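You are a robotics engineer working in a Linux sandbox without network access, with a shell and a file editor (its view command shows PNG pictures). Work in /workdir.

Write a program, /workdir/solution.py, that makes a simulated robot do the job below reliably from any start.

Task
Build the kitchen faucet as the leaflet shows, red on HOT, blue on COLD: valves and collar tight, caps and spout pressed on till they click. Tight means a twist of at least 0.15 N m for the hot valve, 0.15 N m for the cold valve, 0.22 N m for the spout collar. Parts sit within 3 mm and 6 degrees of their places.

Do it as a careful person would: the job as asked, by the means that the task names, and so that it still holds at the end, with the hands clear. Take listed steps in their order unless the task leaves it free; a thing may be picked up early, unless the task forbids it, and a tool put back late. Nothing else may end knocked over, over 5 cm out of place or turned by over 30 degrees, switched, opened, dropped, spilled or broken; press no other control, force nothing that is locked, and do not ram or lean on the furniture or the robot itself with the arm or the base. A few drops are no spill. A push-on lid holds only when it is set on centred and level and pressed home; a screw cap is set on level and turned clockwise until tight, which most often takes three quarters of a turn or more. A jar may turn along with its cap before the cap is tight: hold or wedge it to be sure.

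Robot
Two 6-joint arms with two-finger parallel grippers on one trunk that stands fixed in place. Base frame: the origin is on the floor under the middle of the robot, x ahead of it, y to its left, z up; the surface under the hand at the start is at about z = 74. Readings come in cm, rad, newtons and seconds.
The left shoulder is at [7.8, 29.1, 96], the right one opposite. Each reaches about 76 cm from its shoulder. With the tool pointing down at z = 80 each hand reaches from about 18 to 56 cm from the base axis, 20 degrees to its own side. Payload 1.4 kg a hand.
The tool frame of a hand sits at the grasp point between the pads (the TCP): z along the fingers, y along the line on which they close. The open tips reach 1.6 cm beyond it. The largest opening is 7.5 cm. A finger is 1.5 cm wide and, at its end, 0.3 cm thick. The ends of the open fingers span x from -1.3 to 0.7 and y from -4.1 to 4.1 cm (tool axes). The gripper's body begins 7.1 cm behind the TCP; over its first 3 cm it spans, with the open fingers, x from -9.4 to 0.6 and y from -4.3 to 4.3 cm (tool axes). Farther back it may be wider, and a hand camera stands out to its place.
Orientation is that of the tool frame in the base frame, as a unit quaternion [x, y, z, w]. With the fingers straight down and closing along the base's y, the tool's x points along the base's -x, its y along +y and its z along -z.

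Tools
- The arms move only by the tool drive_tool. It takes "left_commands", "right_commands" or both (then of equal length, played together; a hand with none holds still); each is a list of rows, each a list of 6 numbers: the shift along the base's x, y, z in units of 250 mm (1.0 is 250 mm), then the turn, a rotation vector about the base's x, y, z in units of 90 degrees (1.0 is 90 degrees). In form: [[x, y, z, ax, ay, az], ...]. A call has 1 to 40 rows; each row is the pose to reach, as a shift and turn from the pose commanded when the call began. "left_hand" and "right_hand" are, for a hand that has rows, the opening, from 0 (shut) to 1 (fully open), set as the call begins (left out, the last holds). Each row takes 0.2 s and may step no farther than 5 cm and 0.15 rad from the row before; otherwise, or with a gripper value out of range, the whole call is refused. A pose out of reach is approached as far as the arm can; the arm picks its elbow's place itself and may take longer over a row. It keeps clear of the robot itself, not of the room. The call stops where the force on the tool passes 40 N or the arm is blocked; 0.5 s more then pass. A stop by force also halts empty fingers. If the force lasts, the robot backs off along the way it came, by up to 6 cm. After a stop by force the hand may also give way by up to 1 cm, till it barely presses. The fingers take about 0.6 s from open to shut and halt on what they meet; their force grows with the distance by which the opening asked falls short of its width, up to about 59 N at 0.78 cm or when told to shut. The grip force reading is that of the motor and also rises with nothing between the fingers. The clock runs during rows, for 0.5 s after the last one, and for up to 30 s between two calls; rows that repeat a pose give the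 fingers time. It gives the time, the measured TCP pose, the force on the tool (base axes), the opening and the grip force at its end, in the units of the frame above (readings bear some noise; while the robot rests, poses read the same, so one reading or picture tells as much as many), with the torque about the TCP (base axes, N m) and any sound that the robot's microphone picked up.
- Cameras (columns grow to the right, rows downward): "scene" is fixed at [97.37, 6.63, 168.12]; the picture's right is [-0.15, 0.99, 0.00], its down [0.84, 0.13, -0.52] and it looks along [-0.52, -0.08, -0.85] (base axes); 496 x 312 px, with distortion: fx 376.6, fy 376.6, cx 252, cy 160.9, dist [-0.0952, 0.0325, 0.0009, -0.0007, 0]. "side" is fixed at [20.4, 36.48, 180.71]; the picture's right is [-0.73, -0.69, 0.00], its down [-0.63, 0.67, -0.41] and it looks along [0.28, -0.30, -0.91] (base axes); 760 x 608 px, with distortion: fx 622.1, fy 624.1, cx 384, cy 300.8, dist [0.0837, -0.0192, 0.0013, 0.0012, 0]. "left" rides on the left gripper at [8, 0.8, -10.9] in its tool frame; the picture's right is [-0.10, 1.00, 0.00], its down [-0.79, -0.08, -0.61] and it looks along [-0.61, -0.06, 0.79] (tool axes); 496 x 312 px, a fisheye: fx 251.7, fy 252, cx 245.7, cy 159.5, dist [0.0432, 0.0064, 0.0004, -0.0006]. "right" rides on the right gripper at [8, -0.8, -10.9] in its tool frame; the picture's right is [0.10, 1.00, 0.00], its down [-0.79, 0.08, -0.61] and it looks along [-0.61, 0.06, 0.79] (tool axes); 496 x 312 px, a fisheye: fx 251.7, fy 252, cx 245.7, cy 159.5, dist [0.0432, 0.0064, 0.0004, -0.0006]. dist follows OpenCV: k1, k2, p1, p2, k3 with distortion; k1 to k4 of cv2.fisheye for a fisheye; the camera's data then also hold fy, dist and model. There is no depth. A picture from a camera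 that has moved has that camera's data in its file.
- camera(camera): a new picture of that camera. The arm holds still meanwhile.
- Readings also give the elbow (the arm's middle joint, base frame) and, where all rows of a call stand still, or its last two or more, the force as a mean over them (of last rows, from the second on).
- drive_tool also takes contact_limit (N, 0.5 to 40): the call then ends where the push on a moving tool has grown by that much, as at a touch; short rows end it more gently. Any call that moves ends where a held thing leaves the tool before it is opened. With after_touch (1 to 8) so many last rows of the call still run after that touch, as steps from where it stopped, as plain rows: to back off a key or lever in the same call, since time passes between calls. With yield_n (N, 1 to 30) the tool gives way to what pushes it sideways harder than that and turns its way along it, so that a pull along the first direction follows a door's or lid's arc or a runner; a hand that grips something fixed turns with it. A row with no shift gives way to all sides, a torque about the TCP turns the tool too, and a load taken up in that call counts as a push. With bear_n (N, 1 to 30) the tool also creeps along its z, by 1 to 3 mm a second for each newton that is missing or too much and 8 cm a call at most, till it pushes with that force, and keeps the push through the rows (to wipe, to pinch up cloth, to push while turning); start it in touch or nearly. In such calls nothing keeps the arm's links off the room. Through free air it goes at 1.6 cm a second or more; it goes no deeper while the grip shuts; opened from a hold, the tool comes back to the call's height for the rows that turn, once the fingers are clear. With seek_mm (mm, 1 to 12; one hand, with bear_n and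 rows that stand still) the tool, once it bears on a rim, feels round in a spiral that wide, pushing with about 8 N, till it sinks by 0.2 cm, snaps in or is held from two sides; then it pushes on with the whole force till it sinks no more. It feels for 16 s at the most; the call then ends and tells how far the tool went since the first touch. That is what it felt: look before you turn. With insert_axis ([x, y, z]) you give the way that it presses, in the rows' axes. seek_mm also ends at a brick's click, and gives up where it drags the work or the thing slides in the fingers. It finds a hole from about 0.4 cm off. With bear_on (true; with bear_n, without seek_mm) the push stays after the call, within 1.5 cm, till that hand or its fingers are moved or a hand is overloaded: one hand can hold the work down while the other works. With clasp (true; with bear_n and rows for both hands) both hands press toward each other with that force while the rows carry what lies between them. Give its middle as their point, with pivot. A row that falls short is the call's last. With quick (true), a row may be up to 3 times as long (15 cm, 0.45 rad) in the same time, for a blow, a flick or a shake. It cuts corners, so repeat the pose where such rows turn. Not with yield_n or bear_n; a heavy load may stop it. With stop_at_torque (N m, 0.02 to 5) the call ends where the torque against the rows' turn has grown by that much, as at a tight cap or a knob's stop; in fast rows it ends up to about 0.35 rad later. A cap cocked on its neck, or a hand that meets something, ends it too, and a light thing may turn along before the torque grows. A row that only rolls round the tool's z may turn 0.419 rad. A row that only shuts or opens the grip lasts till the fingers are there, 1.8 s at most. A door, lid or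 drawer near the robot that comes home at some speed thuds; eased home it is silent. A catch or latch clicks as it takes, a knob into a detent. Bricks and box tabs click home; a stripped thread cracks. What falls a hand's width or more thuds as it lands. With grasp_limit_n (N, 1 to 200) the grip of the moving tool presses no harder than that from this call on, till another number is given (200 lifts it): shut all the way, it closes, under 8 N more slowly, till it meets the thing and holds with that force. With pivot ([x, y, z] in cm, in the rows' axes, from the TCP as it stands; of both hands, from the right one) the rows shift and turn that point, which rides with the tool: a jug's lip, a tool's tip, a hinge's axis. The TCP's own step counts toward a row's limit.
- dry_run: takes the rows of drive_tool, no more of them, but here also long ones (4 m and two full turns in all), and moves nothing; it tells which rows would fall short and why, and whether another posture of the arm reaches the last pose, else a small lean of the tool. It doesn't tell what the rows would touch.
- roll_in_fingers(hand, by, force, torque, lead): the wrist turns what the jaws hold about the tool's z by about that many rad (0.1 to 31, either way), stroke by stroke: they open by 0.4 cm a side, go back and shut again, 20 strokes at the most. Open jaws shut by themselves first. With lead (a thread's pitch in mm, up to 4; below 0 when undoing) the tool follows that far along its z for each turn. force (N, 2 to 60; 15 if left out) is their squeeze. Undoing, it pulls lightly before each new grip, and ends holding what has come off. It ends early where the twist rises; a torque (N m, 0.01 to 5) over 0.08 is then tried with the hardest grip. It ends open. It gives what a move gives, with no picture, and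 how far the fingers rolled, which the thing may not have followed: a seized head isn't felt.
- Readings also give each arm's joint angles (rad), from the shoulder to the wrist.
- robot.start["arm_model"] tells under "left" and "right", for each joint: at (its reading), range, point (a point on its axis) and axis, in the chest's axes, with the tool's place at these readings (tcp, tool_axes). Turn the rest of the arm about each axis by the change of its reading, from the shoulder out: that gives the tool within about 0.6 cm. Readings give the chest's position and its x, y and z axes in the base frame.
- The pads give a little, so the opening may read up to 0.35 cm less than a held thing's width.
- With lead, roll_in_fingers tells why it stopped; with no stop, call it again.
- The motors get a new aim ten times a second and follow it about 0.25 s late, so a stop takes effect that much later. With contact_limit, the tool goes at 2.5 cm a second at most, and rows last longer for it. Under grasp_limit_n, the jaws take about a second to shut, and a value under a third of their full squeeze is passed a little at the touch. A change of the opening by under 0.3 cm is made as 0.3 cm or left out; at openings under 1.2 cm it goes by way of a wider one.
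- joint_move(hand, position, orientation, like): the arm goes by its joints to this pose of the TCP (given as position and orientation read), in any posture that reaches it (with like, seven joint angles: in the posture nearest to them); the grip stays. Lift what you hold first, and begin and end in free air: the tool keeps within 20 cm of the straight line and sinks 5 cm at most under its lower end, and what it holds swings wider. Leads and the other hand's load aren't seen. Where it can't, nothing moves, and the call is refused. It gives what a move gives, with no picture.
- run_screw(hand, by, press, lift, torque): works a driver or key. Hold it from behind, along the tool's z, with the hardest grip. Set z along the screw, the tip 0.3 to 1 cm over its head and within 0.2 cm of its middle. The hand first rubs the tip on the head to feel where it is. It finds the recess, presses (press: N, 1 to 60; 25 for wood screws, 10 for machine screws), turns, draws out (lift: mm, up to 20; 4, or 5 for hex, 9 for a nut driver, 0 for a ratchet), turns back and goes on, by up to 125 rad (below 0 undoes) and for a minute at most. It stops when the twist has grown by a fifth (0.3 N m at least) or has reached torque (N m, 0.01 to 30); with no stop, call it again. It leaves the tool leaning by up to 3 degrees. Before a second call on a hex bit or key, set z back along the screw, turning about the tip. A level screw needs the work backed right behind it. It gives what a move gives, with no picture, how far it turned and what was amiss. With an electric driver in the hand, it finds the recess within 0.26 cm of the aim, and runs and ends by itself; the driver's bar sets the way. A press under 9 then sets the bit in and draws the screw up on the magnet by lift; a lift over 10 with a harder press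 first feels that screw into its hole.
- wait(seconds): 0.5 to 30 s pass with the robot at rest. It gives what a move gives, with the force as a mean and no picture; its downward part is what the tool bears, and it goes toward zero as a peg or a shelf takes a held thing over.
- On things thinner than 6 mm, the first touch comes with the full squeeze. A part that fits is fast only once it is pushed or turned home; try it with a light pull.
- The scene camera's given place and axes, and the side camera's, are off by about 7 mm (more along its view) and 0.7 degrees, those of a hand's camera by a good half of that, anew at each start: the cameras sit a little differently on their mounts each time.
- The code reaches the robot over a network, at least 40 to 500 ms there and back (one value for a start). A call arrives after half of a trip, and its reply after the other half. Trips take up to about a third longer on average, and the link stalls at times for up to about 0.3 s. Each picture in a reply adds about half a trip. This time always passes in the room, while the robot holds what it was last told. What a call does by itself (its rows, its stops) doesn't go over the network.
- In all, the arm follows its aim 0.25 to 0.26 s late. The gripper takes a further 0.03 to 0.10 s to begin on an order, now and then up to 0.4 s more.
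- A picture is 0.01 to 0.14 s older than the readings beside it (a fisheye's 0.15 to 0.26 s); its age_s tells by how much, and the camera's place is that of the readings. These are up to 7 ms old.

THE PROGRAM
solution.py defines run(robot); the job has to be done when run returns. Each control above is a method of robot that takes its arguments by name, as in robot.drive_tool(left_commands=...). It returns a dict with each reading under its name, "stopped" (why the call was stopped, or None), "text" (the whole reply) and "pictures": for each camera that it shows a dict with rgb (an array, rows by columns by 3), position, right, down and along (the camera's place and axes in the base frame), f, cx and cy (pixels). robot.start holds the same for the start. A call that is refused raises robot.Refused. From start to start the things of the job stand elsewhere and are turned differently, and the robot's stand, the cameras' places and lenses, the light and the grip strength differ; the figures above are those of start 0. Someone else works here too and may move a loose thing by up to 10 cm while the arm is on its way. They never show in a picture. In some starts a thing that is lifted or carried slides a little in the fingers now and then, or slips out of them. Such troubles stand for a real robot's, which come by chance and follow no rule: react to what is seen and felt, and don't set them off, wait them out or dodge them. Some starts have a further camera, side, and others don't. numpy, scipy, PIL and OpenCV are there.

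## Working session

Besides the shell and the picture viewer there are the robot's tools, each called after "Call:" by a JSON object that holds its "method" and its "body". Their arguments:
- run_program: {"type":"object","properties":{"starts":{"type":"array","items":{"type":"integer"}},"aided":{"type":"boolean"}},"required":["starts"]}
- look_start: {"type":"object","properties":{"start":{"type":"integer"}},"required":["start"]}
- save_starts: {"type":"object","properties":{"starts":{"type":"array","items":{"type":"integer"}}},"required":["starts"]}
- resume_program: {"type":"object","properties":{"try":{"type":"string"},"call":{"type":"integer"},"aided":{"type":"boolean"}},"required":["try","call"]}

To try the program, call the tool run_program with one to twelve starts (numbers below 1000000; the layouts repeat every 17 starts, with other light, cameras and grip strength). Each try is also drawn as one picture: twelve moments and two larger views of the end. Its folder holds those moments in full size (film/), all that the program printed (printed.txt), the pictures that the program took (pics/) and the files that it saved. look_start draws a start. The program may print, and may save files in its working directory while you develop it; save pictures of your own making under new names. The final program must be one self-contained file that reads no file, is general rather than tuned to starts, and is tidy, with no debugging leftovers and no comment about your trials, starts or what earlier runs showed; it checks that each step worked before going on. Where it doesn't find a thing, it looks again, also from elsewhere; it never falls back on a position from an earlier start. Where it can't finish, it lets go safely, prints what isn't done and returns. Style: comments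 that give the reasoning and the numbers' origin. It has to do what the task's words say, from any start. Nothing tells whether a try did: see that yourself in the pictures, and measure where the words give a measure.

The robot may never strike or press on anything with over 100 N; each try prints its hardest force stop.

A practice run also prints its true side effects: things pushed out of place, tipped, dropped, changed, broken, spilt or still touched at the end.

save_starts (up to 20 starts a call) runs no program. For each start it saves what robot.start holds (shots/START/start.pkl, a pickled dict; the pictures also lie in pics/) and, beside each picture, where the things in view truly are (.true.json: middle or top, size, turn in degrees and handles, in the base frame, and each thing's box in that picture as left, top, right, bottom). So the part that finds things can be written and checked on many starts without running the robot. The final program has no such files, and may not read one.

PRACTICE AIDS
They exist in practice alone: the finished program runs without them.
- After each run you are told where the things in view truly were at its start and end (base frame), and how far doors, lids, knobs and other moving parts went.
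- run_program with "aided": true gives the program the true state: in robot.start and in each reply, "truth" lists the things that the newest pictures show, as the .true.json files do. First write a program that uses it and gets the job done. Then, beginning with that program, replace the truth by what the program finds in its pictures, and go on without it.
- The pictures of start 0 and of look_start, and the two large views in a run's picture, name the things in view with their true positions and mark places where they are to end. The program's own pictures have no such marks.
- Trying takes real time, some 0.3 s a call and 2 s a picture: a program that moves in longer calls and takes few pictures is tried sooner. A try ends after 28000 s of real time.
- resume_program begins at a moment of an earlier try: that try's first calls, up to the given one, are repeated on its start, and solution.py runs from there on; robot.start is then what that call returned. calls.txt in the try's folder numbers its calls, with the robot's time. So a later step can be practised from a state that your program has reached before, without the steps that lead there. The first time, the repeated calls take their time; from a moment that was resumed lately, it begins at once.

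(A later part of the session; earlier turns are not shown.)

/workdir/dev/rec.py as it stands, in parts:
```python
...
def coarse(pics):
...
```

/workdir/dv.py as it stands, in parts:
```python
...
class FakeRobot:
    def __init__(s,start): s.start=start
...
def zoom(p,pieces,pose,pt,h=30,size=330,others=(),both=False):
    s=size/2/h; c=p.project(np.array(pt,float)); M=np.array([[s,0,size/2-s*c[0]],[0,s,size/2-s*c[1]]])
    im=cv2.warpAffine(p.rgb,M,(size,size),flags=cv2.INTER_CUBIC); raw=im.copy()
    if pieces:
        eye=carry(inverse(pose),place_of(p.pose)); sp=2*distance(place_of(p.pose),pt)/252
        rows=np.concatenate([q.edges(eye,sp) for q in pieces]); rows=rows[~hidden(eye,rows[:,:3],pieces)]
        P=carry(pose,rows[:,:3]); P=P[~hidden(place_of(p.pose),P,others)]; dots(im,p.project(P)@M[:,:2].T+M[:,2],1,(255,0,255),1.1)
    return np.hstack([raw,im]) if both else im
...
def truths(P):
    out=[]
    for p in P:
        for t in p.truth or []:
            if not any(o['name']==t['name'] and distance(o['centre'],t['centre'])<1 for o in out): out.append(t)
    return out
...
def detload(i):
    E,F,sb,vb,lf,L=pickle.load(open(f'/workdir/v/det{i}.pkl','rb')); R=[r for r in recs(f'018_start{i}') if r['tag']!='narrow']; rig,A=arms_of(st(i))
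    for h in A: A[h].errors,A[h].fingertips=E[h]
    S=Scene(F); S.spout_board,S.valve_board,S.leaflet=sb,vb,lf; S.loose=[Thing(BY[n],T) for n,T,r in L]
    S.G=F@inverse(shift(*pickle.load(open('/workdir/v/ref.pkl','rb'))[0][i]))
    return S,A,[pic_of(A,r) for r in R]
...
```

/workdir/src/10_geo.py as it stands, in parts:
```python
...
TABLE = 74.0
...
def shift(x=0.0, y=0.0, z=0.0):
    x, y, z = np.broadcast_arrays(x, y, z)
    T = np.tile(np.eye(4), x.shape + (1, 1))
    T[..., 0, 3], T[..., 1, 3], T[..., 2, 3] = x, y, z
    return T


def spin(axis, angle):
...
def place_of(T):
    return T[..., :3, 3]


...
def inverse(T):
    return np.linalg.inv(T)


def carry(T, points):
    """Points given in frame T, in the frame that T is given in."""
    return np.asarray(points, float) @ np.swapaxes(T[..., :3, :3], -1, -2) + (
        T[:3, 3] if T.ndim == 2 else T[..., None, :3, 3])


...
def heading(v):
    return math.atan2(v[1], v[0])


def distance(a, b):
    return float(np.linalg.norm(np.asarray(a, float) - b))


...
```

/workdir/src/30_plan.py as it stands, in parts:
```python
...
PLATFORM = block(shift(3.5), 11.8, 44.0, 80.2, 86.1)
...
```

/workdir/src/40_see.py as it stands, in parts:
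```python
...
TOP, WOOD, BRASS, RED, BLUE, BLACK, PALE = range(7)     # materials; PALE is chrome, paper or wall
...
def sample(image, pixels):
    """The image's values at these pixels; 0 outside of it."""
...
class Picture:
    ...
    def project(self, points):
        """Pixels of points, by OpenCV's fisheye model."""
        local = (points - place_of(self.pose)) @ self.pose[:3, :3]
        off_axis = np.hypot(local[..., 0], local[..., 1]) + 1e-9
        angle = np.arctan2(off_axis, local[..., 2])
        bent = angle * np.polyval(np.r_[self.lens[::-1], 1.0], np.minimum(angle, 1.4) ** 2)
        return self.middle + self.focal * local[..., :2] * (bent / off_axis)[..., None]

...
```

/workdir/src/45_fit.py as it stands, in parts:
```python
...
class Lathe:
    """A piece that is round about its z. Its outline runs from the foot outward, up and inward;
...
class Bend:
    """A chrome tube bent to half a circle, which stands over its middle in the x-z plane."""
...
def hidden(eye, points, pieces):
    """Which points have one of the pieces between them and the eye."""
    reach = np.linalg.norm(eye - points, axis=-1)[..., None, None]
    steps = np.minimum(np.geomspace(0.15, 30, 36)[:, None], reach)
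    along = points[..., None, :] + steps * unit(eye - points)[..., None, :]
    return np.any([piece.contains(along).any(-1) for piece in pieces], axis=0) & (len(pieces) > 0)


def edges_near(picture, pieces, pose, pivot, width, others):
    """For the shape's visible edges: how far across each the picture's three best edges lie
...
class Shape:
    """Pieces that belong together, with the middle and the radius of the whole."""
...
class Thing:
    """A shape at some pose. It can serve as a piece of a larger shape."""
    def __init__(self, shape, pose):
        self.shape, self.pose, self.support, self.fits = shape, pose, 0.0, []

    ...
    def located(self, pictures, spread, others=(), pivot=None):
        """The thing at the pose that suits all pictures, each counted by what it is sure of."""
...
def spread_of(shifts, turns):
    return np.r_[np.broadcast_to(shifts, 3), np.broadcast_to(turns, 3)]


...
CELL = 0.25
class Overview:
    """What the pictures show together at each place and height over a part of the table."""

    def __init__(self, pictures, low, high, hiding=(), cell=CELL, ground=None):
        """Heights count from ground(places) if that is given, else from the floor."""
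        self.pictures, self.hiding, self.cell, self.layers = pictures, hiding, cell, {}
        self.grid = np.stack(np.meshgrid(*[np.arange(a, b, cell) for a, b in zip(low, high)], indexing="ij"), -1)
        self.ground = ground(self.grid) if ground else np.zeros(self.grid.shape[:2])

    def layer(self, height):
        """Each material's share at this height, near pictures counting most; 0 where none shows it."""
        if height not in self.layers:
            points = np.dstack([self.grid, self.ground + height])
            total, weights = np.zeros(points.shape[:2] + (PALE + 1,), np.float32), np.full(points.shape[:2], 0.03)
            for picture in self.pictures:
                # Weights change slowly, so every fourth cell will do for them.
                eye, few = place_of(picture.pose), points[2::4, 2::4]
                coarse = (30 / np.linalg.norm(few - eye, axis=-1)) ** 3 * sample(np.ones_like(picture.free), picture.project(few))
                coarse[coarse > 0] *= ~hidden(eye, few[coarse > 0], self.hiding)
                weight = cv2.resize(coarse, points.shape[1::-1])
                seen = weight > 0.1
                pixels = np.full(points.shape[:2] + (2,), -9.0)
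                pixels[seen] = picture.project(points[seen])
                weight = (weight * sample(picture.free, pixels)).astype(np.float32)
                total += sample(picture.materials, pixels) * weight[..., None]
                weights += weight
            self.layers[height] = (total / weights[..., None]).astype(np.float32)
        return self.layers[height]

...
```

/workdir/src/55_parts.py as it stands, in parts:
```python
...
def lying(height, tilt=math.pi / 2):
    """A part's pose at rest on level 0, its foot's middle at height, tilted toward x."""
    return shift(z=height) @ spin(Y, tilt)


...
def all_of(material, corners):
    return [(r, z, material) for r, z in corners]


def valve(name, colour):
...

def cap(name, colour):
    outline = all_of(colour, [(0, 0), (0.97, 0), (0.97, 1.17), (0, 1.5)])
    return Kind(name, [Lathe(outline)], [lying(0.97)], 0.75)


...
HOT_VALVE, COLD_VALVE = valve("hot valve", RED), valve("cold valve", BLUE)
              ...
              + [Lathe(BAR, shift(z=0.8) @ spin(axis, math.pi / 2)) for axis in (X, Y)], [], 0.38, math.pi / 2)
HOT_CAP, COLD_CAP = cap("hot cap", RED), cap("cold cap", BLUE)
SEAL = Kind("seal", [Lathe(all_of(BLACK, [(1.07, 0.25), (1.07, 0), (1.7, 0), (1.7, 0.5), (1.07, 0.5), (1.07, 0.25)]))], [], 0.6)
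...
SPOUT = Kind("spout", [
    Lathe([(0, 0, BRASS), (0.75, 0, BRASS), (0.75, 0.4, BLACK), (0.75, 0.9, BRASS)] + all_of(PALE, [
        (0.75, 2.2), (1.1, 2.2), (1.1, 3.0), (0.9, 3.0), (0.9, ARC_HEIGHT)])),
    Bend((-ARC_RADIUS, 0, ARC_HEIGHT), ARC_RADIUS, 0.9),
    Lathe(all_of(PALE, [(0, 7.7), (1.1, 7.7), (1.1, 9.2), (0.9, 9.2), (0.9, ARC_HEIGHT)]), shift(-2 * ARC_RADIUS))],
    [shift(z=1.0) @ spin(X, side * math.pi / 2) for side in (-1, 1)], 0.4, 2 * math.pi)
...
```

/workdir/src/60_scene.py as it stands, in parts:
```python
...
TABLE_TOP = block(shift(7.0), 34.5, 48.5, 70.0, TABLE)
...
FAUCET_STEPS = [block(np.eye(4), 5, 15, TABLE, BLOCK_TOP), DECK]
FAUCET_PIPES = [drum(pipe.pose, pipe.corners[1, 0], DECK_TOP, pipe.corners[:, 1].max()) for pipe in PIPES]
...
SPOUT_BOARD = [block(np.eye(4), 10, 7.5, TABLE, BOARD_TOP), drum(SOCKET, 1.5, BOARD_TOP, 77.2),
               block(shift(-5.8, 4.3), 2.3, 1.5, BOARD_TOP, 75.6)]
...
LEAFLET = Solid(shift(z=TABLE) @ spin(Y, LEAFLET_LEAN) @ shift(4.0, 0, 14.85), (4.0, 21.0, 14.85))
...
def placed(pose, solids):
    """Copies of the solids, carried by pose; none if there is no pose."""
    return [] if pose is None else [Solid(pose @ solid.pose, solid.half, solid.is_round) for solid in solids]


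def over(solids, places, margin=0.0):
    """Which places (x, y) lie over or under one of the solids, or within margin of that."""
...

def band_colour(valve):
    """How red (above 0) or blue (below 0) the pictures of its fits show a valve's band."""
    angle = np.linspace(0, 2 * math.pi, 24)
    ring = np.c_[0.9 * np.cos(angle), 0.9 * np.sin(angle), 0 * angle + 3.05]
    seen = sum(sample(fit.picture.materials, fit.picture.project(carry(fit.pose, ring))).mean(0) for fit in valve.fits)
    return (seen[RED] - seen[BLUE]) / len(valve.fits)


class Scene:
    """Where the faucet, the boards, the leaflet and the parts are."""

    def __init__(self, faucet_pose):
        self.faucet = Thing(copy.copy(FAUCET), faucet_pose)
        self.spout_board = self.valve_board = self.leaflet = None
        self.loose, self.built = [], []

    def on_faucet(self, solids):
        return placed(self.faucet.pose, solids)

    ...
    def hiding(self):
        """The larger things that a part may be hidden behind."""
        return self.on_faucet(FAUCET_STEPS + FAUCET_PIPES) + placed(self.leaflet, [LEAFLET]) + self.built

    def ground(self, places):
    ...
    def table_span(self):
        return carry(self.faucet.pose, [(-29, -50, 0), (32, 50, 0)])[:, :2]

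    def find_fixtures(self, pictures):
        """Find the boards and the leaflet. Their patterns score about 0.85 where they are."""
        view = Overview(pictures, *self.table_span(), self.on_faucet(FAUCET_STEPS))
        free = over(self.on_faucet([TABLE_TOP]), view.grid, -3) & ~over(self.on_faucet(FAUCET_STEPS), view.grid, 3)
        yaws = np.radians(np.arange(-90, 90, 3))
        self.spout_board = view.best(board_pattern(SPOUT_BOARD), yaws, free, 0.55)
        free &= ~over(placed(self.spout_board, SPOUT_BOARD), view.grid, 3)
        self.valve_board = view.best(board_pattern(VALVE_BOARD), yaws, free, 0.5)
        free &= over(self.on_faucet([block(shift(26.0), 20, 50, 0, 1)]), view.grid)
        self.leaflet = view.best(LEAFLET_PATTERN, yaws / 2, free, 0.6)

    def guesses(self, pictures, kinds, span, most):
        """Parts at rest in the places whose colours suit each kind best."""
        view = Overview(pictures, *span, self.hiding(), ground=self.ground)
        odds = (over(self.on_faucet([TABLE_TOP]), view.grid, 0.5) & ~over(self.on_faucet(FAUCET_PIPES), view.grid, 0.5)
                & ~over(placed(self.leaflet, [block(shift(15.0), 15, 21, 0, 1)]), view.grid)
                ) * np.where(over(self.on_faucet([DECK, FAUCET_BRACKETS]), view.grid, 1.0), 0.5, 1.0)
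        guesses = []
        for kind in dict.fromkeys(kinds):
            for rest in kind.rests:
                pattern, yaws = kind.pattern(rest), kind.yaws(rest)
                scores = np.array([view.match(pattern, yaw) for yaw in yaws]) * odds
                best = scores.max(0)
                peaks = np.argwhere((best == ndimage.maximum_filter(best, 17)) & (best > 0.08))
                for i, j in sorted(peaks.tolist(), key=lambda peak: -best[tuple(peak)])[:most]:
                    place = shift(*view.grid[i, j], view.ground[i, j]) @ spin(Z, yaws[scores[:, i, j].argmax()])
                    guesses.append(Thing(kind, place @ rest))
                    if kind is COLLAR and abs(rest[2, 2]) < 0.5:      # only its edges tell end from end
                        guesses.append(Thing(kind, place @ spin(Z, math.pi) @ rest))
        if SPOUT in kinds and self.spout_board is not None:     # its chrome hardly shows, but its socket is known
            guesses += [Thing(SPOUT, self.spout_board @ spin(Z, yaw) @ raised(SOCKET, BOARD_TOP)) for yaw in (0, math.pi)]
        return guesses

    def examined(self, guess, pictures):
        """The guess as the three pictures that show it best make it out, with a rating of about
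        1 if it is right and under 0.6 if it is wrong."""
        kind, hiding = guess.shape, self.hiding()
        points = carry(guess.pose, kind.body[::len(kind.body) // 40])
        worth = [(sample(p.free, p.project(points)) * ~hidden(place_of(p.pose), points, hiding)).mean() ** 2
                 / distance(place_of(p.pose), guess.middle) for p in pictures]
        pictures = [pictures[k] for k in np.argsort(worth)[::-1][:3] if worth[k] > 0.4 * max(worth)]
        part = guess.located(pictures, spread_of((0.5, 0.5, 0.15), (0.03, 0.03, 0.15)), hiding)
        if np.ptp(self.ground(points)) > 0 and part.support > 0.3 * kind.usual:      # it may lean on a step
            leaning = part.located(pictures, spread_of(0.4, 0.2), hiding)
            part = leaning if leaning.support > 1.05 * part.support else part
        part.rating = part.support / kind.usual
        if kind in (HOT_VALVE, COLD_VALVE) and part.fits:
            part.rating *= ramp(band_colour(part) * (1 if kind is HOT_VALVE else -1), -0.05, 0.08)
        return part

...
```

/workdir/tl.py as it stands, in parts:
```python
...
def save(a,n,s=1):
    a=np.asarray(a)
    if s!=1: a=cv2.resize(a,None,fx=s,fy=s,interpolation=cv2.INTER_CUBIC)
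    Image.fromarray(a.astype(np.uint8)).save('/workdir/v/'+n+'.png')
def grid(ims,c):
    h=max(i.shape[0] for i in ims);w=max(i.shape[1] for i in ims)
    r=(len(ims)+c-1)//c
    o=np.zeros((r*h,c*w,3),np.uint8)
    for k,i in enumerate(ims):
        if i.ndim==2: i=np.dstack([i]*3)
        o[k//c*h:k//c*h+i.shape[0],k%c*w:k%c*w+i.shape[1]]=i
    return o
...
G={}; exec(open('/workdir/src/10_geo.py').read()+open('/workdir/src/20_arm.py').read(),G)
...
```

View /workdir/v/g1.png

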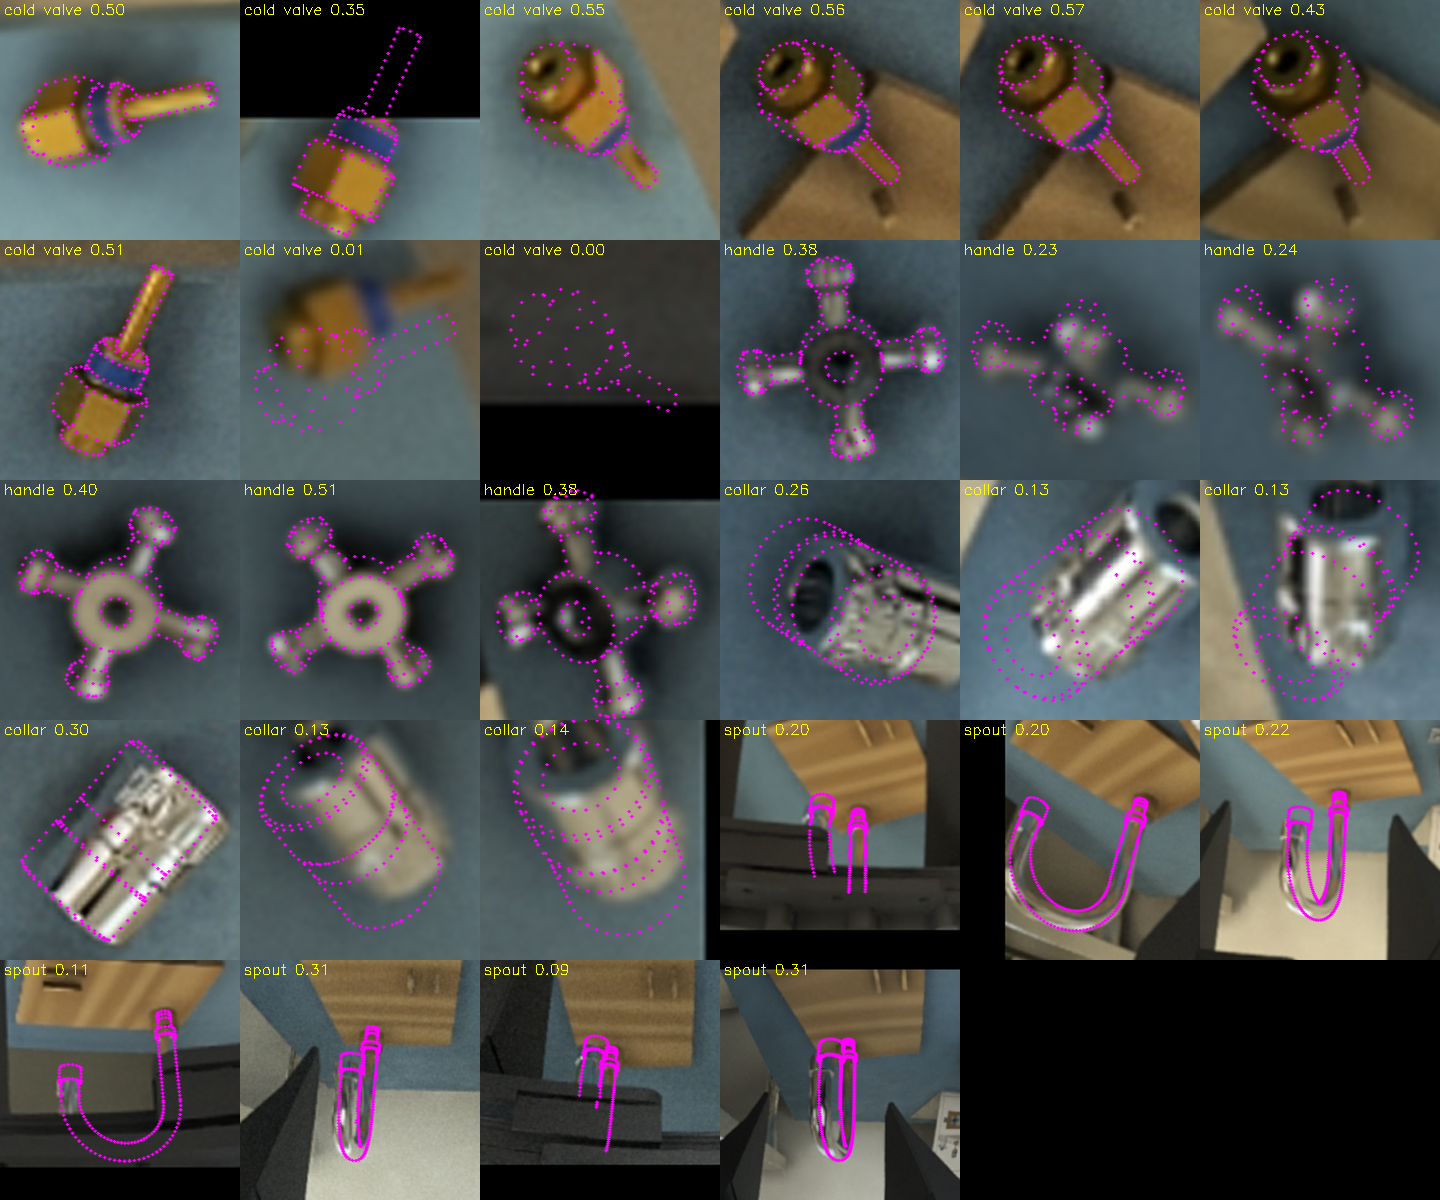

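```bash
cd /workdir; python3 - <<'E'
s=open('src/45_fit.py').read()
s=s.replace('''    def __init__(self, pictures, low, high, hiding=(), cell=CELL, ground=None):
        """Heights count from ground(places) if that is given, else from the floor."""
        self.pictures, self.hiding, self.cell, self.layers = pictures, hiding, cell, {}
''','''    def __init__(self, pictures, low, high, cell=CELL, ground=None, trust=lambda eye, points: 1.0):
        """Heights count from ground(places) if that is given, else from the floor.
        trust(eye, points) tells how much a picture from there says about these points."""
        self.pictures, self.trust, self.cell, self.layers = pictures, trust, cell, {}
''').replace("coarse[coarse > 0] *= ~hidden(eye, few[coarse > 0], self.hiding)","coarse[coarse > 0.1] *= self.trust(eye, few[coarse > 0.1])").replace("seen = weight > 0.1\n","seen = weight > 0.02\n").replace('''sample(np.ones_like(picture.free), picture.project(few))
''','''sample(np.ones_like(picture.free), picture.project(few))
                coarse[coarse <= 0.1] = 0
''')
open('src/45_fit.py','w').write(s)
s=open('src/60_scene.py').read()
s=s.replace('''        return self.on_faucet(FAUCET_STEPS + FAUCET_PIPES) + placed(self.leaflet, [LEAFLET]) + self.built
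''','''        return (self.on_faucet(FAUCET_STEPS + FAUCET_PIPES) + placed(self.leaflet, [LEAFLET])
                + placed(self.spout_board, SPOUT_BOARD[1:2]) + [PLATFORM] + self.built)

    def trust(self, eye, points):
        """Hidden points tell nothing; those seen against anything but the table or a board, little."""
        ground = eye + (points - eye) * ((eye[2] - TABLE) / (eye[2] - points[:, 2:]))
        calm = over(self.on_faucet([TABLE_TOP]), ground, -0.5) & ~hidden(eye, ground, self.hiding())
        trust = np.ones(len(points))
        trust[~calm] = 0.15 * ~hidden(eye, points[~calm], self.hiding())
        return trust
''').replace("view = Overview(pictures, *self.table_span(), self.on_faucet(FAUCET_STEPS))","view = Overview(pictures, *self.table_span(), trust=lambda eye, points: ~hidden(eye, points, self.on_faucet(FAUCET_STEPS)))").replace("view = Overview(pictures, *span, self.hiding(), ground=self.ground)","view = Overview(pictures, *span, ground=self.ground, trust=self.trust)")
a=s.index("def band_colour"); b=s.index("class Scene")
s=s[:a]+'''def band_colour(valve):
    """How red (above 0) or blue (below 0) the pictures of its fits show a valve's band."""
    total = 0
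    for fit in valve.fits:
        facing = heading(carry(inverse(fit.pose), place_of(fit.picture.pose))) + np.linspace(-0.9, 0.9, 7)
        band = [(0.97 * math.cos(angle), 0.97 * math.sin(angle), z) for angle in facing for z in (2.85, 3.05, 3.25)]
        total = total + np.sort(sample(fit.picture.materials, fit.picture.project(carry(fit.pose, band))), 0)[-10:].mean(0)
    return (total[RED] - total[BLUE]) / len(valve.fits)


'''+s[b:]
s=s.replace('''        part = guess.located(pictures, spread_of((0.5, 0.5, 0.15), (0.03, 0.03, 0.15)), hiding)
''','''        shifts, turns = (0.6, 0.6, 0.15), (0.03, 0.03, 0.15)
        first = guess.fit(pictures[0], shifts, turns, hiding) if pictures else None
        if first is None or first.support < 0.45 * kind.usual:
            return guess
        part = guess.located(pictures, spread_of(shifts, turns), hiding)
''').replace("        part.rating = part.support / kind.usual\n","        part.rating = part.support / kind.usual\n")
open('src/60_scene.py','w').write(s)
s=open('src/45_fit.py').read()
s=s.replace("self.shape, self.pose, self.support, self.fits = shape, pose, 0.0, []","self.shape, self.pose, self.fits = shape, pose, []\n        self.support = self.rating = 0.0")
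open('src/45_fit.py','w').write(s)
s=open('src/55_parts.py').read()
s=s.replace("def cap(name, colour):","def cap(name, colour, usual):").replace("[lying(0.97)], 0.75)","[lying(0.97)], usual)").replace('cap("hot cap", RED), cap("cold cap", BLUE)','cap("hot cap", RED, 0.75), cap("cold cap", BLUE, 0.52)')
open('src/55_parts.py','w').write(s)
E
cat > dev/t8.py <<'E'
from dv import *
def mk(v):
    H,R,o,a,rt,ra,sh=v
    return Shape([Lathe(all_of(PALE,[(0.75,2.2),(1.1,2.2),(1.1,sh),(rt,sh),(rt,H)])),Bend((-R,0,H),R,rt),Lathe(all_of(PALE,[(0,o),(ra,o),(ra,a),(rt,a),(rt,max(H,a+.05))]),shift(-2*R))],(-5.5,0,8.5),10.4)
K=[]; B=[]
for i in (0,2,3,4,6,7,8,10,11):
    S,A,P=detload(i)
    for q in S.loose:
        if q.shape in(HOT_VALVE,COLD_VALVE): e=S.examined(q,P); B.append((q.shape.name[0],round(float(band_colour(e)),2)))
    t=[t for t in truths(P) if 'swan' in t['name']][0]; T=S.G@shift(*t['centre'][:2],75)@spin(Z,math.radians(t['yaw']+90))@shift(5.5)
    for p in P:
        pts=carry(T,SPOUT.body[::100]); 
        if sample(p.free,p.project(pts)).mean()>.85 and distance(place_of(p.pose),carry(T,SPOUT.middle))<38: p.materials=None; K.append([p,T,S.hiding()])
print(B,len(K))
v=np.array([10.7,5.5,8.7,10.2,.9,1.1,3.0])
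def refit(): 
    for k in K: f=Thing(mk(v),k[1]).fit(k[0],.3,.04,k[2]); k[1]=f.pose; k.append(f.support)
def score(v):
    s=0; sh=mk(v)
    for p,T,h,*_ in K:
        w,c,m=edges_near(p,sh.pieces,T,T,2.5,h); s+=(c*np.exp(-.5*(w/.8)**2)).max(1).mean()
    return s/len(K)
for st_ in(.4,.25,.12,.06):
    refit(); best=score(v)
    for j in range(7):
        for d in(st_,-st_):
            u=v.copy(); u[j]+=d*(.3 if j in(1,4,5) else 1); s=score(u)
            if s>best: best,v=s,u; break
    print(v,best)
K.sort(key=lambda k:-k[-1]); print([round(k[-1],2) for k in K])
save(grid([zoom(p,mk(v).pieces,T,carry(T,SPOUT.middle),h=2900/distance(place_of(p.pose),carry(T,SPOUT.middle)),size=400,others=h) for p,T,h,*_ in K[::max(1,len(K)//8)][:8]],4),'g1')
E
time python3 - < dev/t8.py
```

```text
[('h', 0.27), ('c', -0.89), ('h', 0.75), ('h', 0.33), ('c', -0.65), ('c', -0.57), ('h', 0.42), ('h', 0.67), ('h', 0.95), ('c', -0.33), ('h', 0.33), ('c', -0.38), ('c', -0.76), ('h', 0.78), ('c', -0.3), ('h', 0.64)] 0Traceback (most recent call last):
  File "<stdin>", line 24, in <module>
  File "<stdin>", line 22, in score
ZeroDivisionError: division by zero

real	0m9.593s
user	0m9.130s
sys	0m0.569s
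```

View /workdir/v/g1.png

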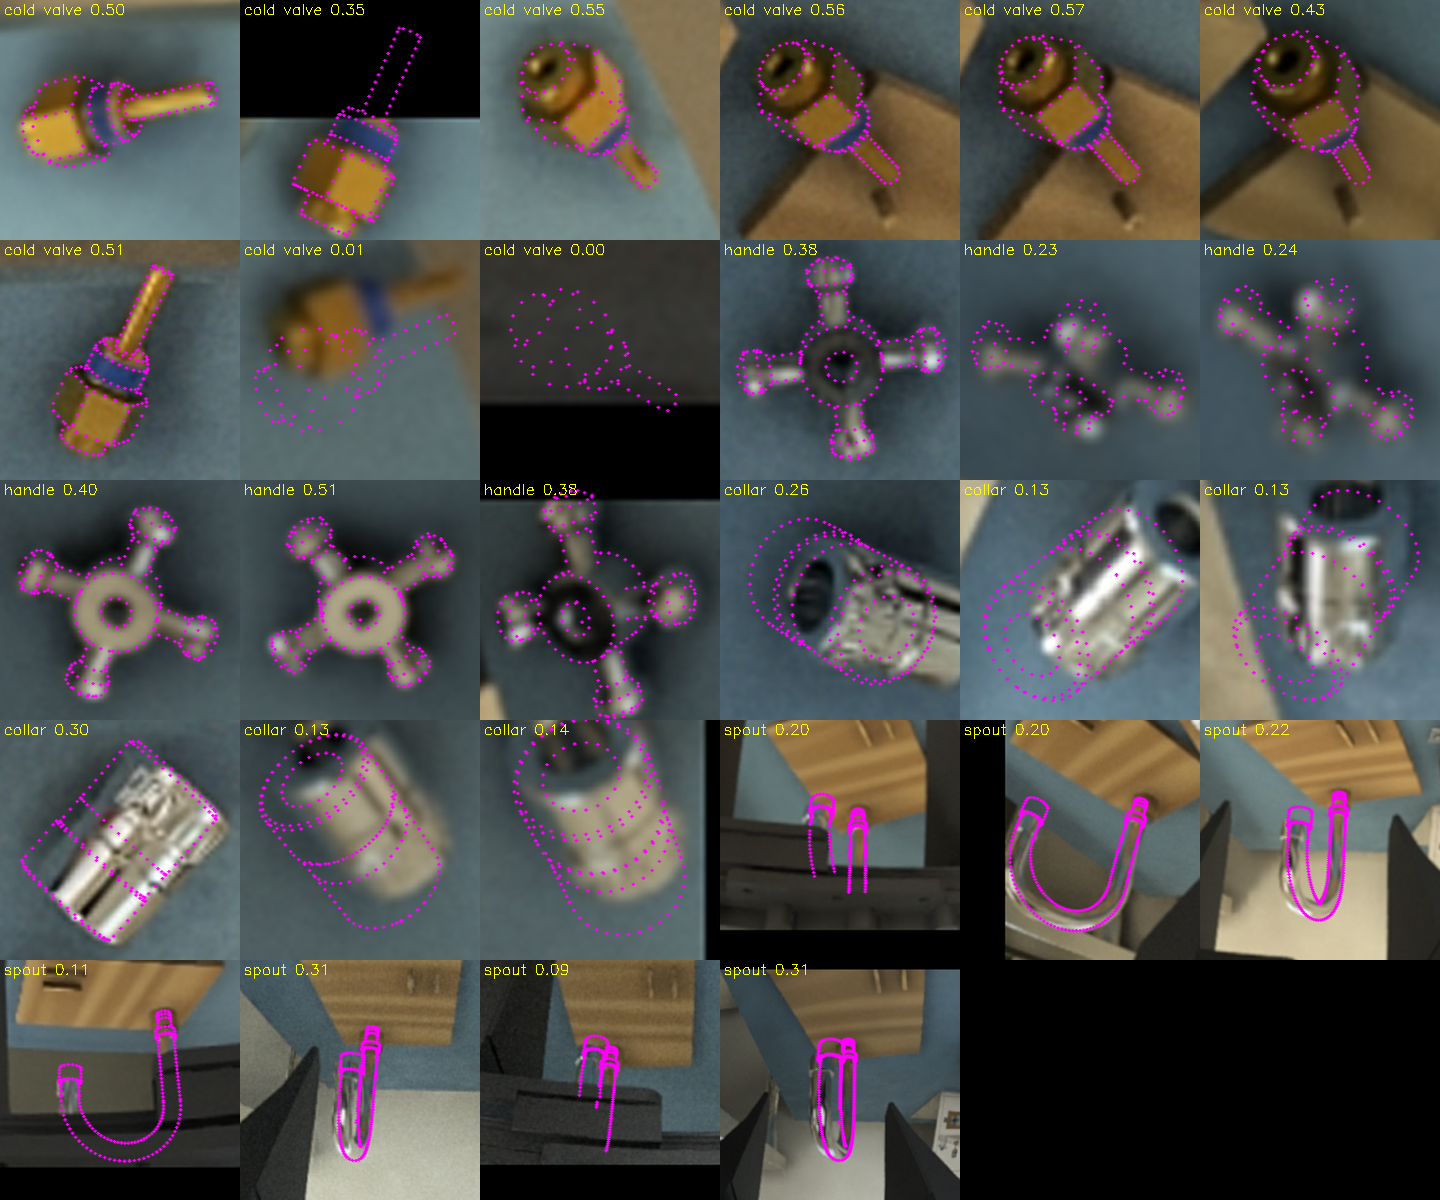

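```bash
cd /workdir && ls && wc -l src/*.py dev/*.py dv.py && cat mk.sh dev/par.sh
```

```text
dev
dv.py
mk.sh
pics
runs
shots
solution.py
src
src_old1
start0
tl.py
v
   145 src/10_geo.py
   132 src/20_arm.py
   133 src/30_plan.py
    91 src/40_see.py
   371 src/45_fit.py
    91 src/50_faucet.py
    99 src/55_parts.py
   164 src/60_scene.py
    98 dev/ba.py
   110 dev/base.py
    29 dev/bias.py
    25 dev/col.py
    36 dev/col2.py
    30 dev/col3.py
    17 dev/e1.py
    23 dev/e2.py
    28 dev/e3.py
     7 dev/e4.py
    13 dev/e5.py
    19 dev/e6.py
    25 dev/em.py
    32 dev/exp.py
    21 dev/f1.py
    12 dev/f2.py
    13 dev/f3.py
     5 dev/f4.py
    12 dev/f5.py
    25 dev/f6.py
    28 dev/f7.py
    38 dev/fing.py
    41 dev/fing2.py
    24 dev/lay.py
    53 dev/prof.py
    28 dev/prof2.py
    37 dev/rec.py
    11 dev/t1.py
    13 dev/t2.py
    16 dev/t3.py
    14 dev/t4.py
    14 dev/t5.py
    15 dev/t6.py
    11 dev/t7.py
    31 dev/t8.py
   113 dev/x.py
    72 dv.py
  2365 total
#!/bin/bash
# mk.sh exp : experiment build from all src modules plus a dev file
cd /workdir; cat src/*.py dev/$1.py > solution.py
(OMP_NUM_THREADS=1 python3 - "range(0,${2:-12},2)" < dev/$1.py > /tmp/a.txt 2>&1 &  OMP_NUM_THREADS=1 python3 - "range(1,${2:-12},2)" < dev/$1.py > /tmp/b.txt 2>&1; wait); cat /tmp/a.txt /tmp/b.txt
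```

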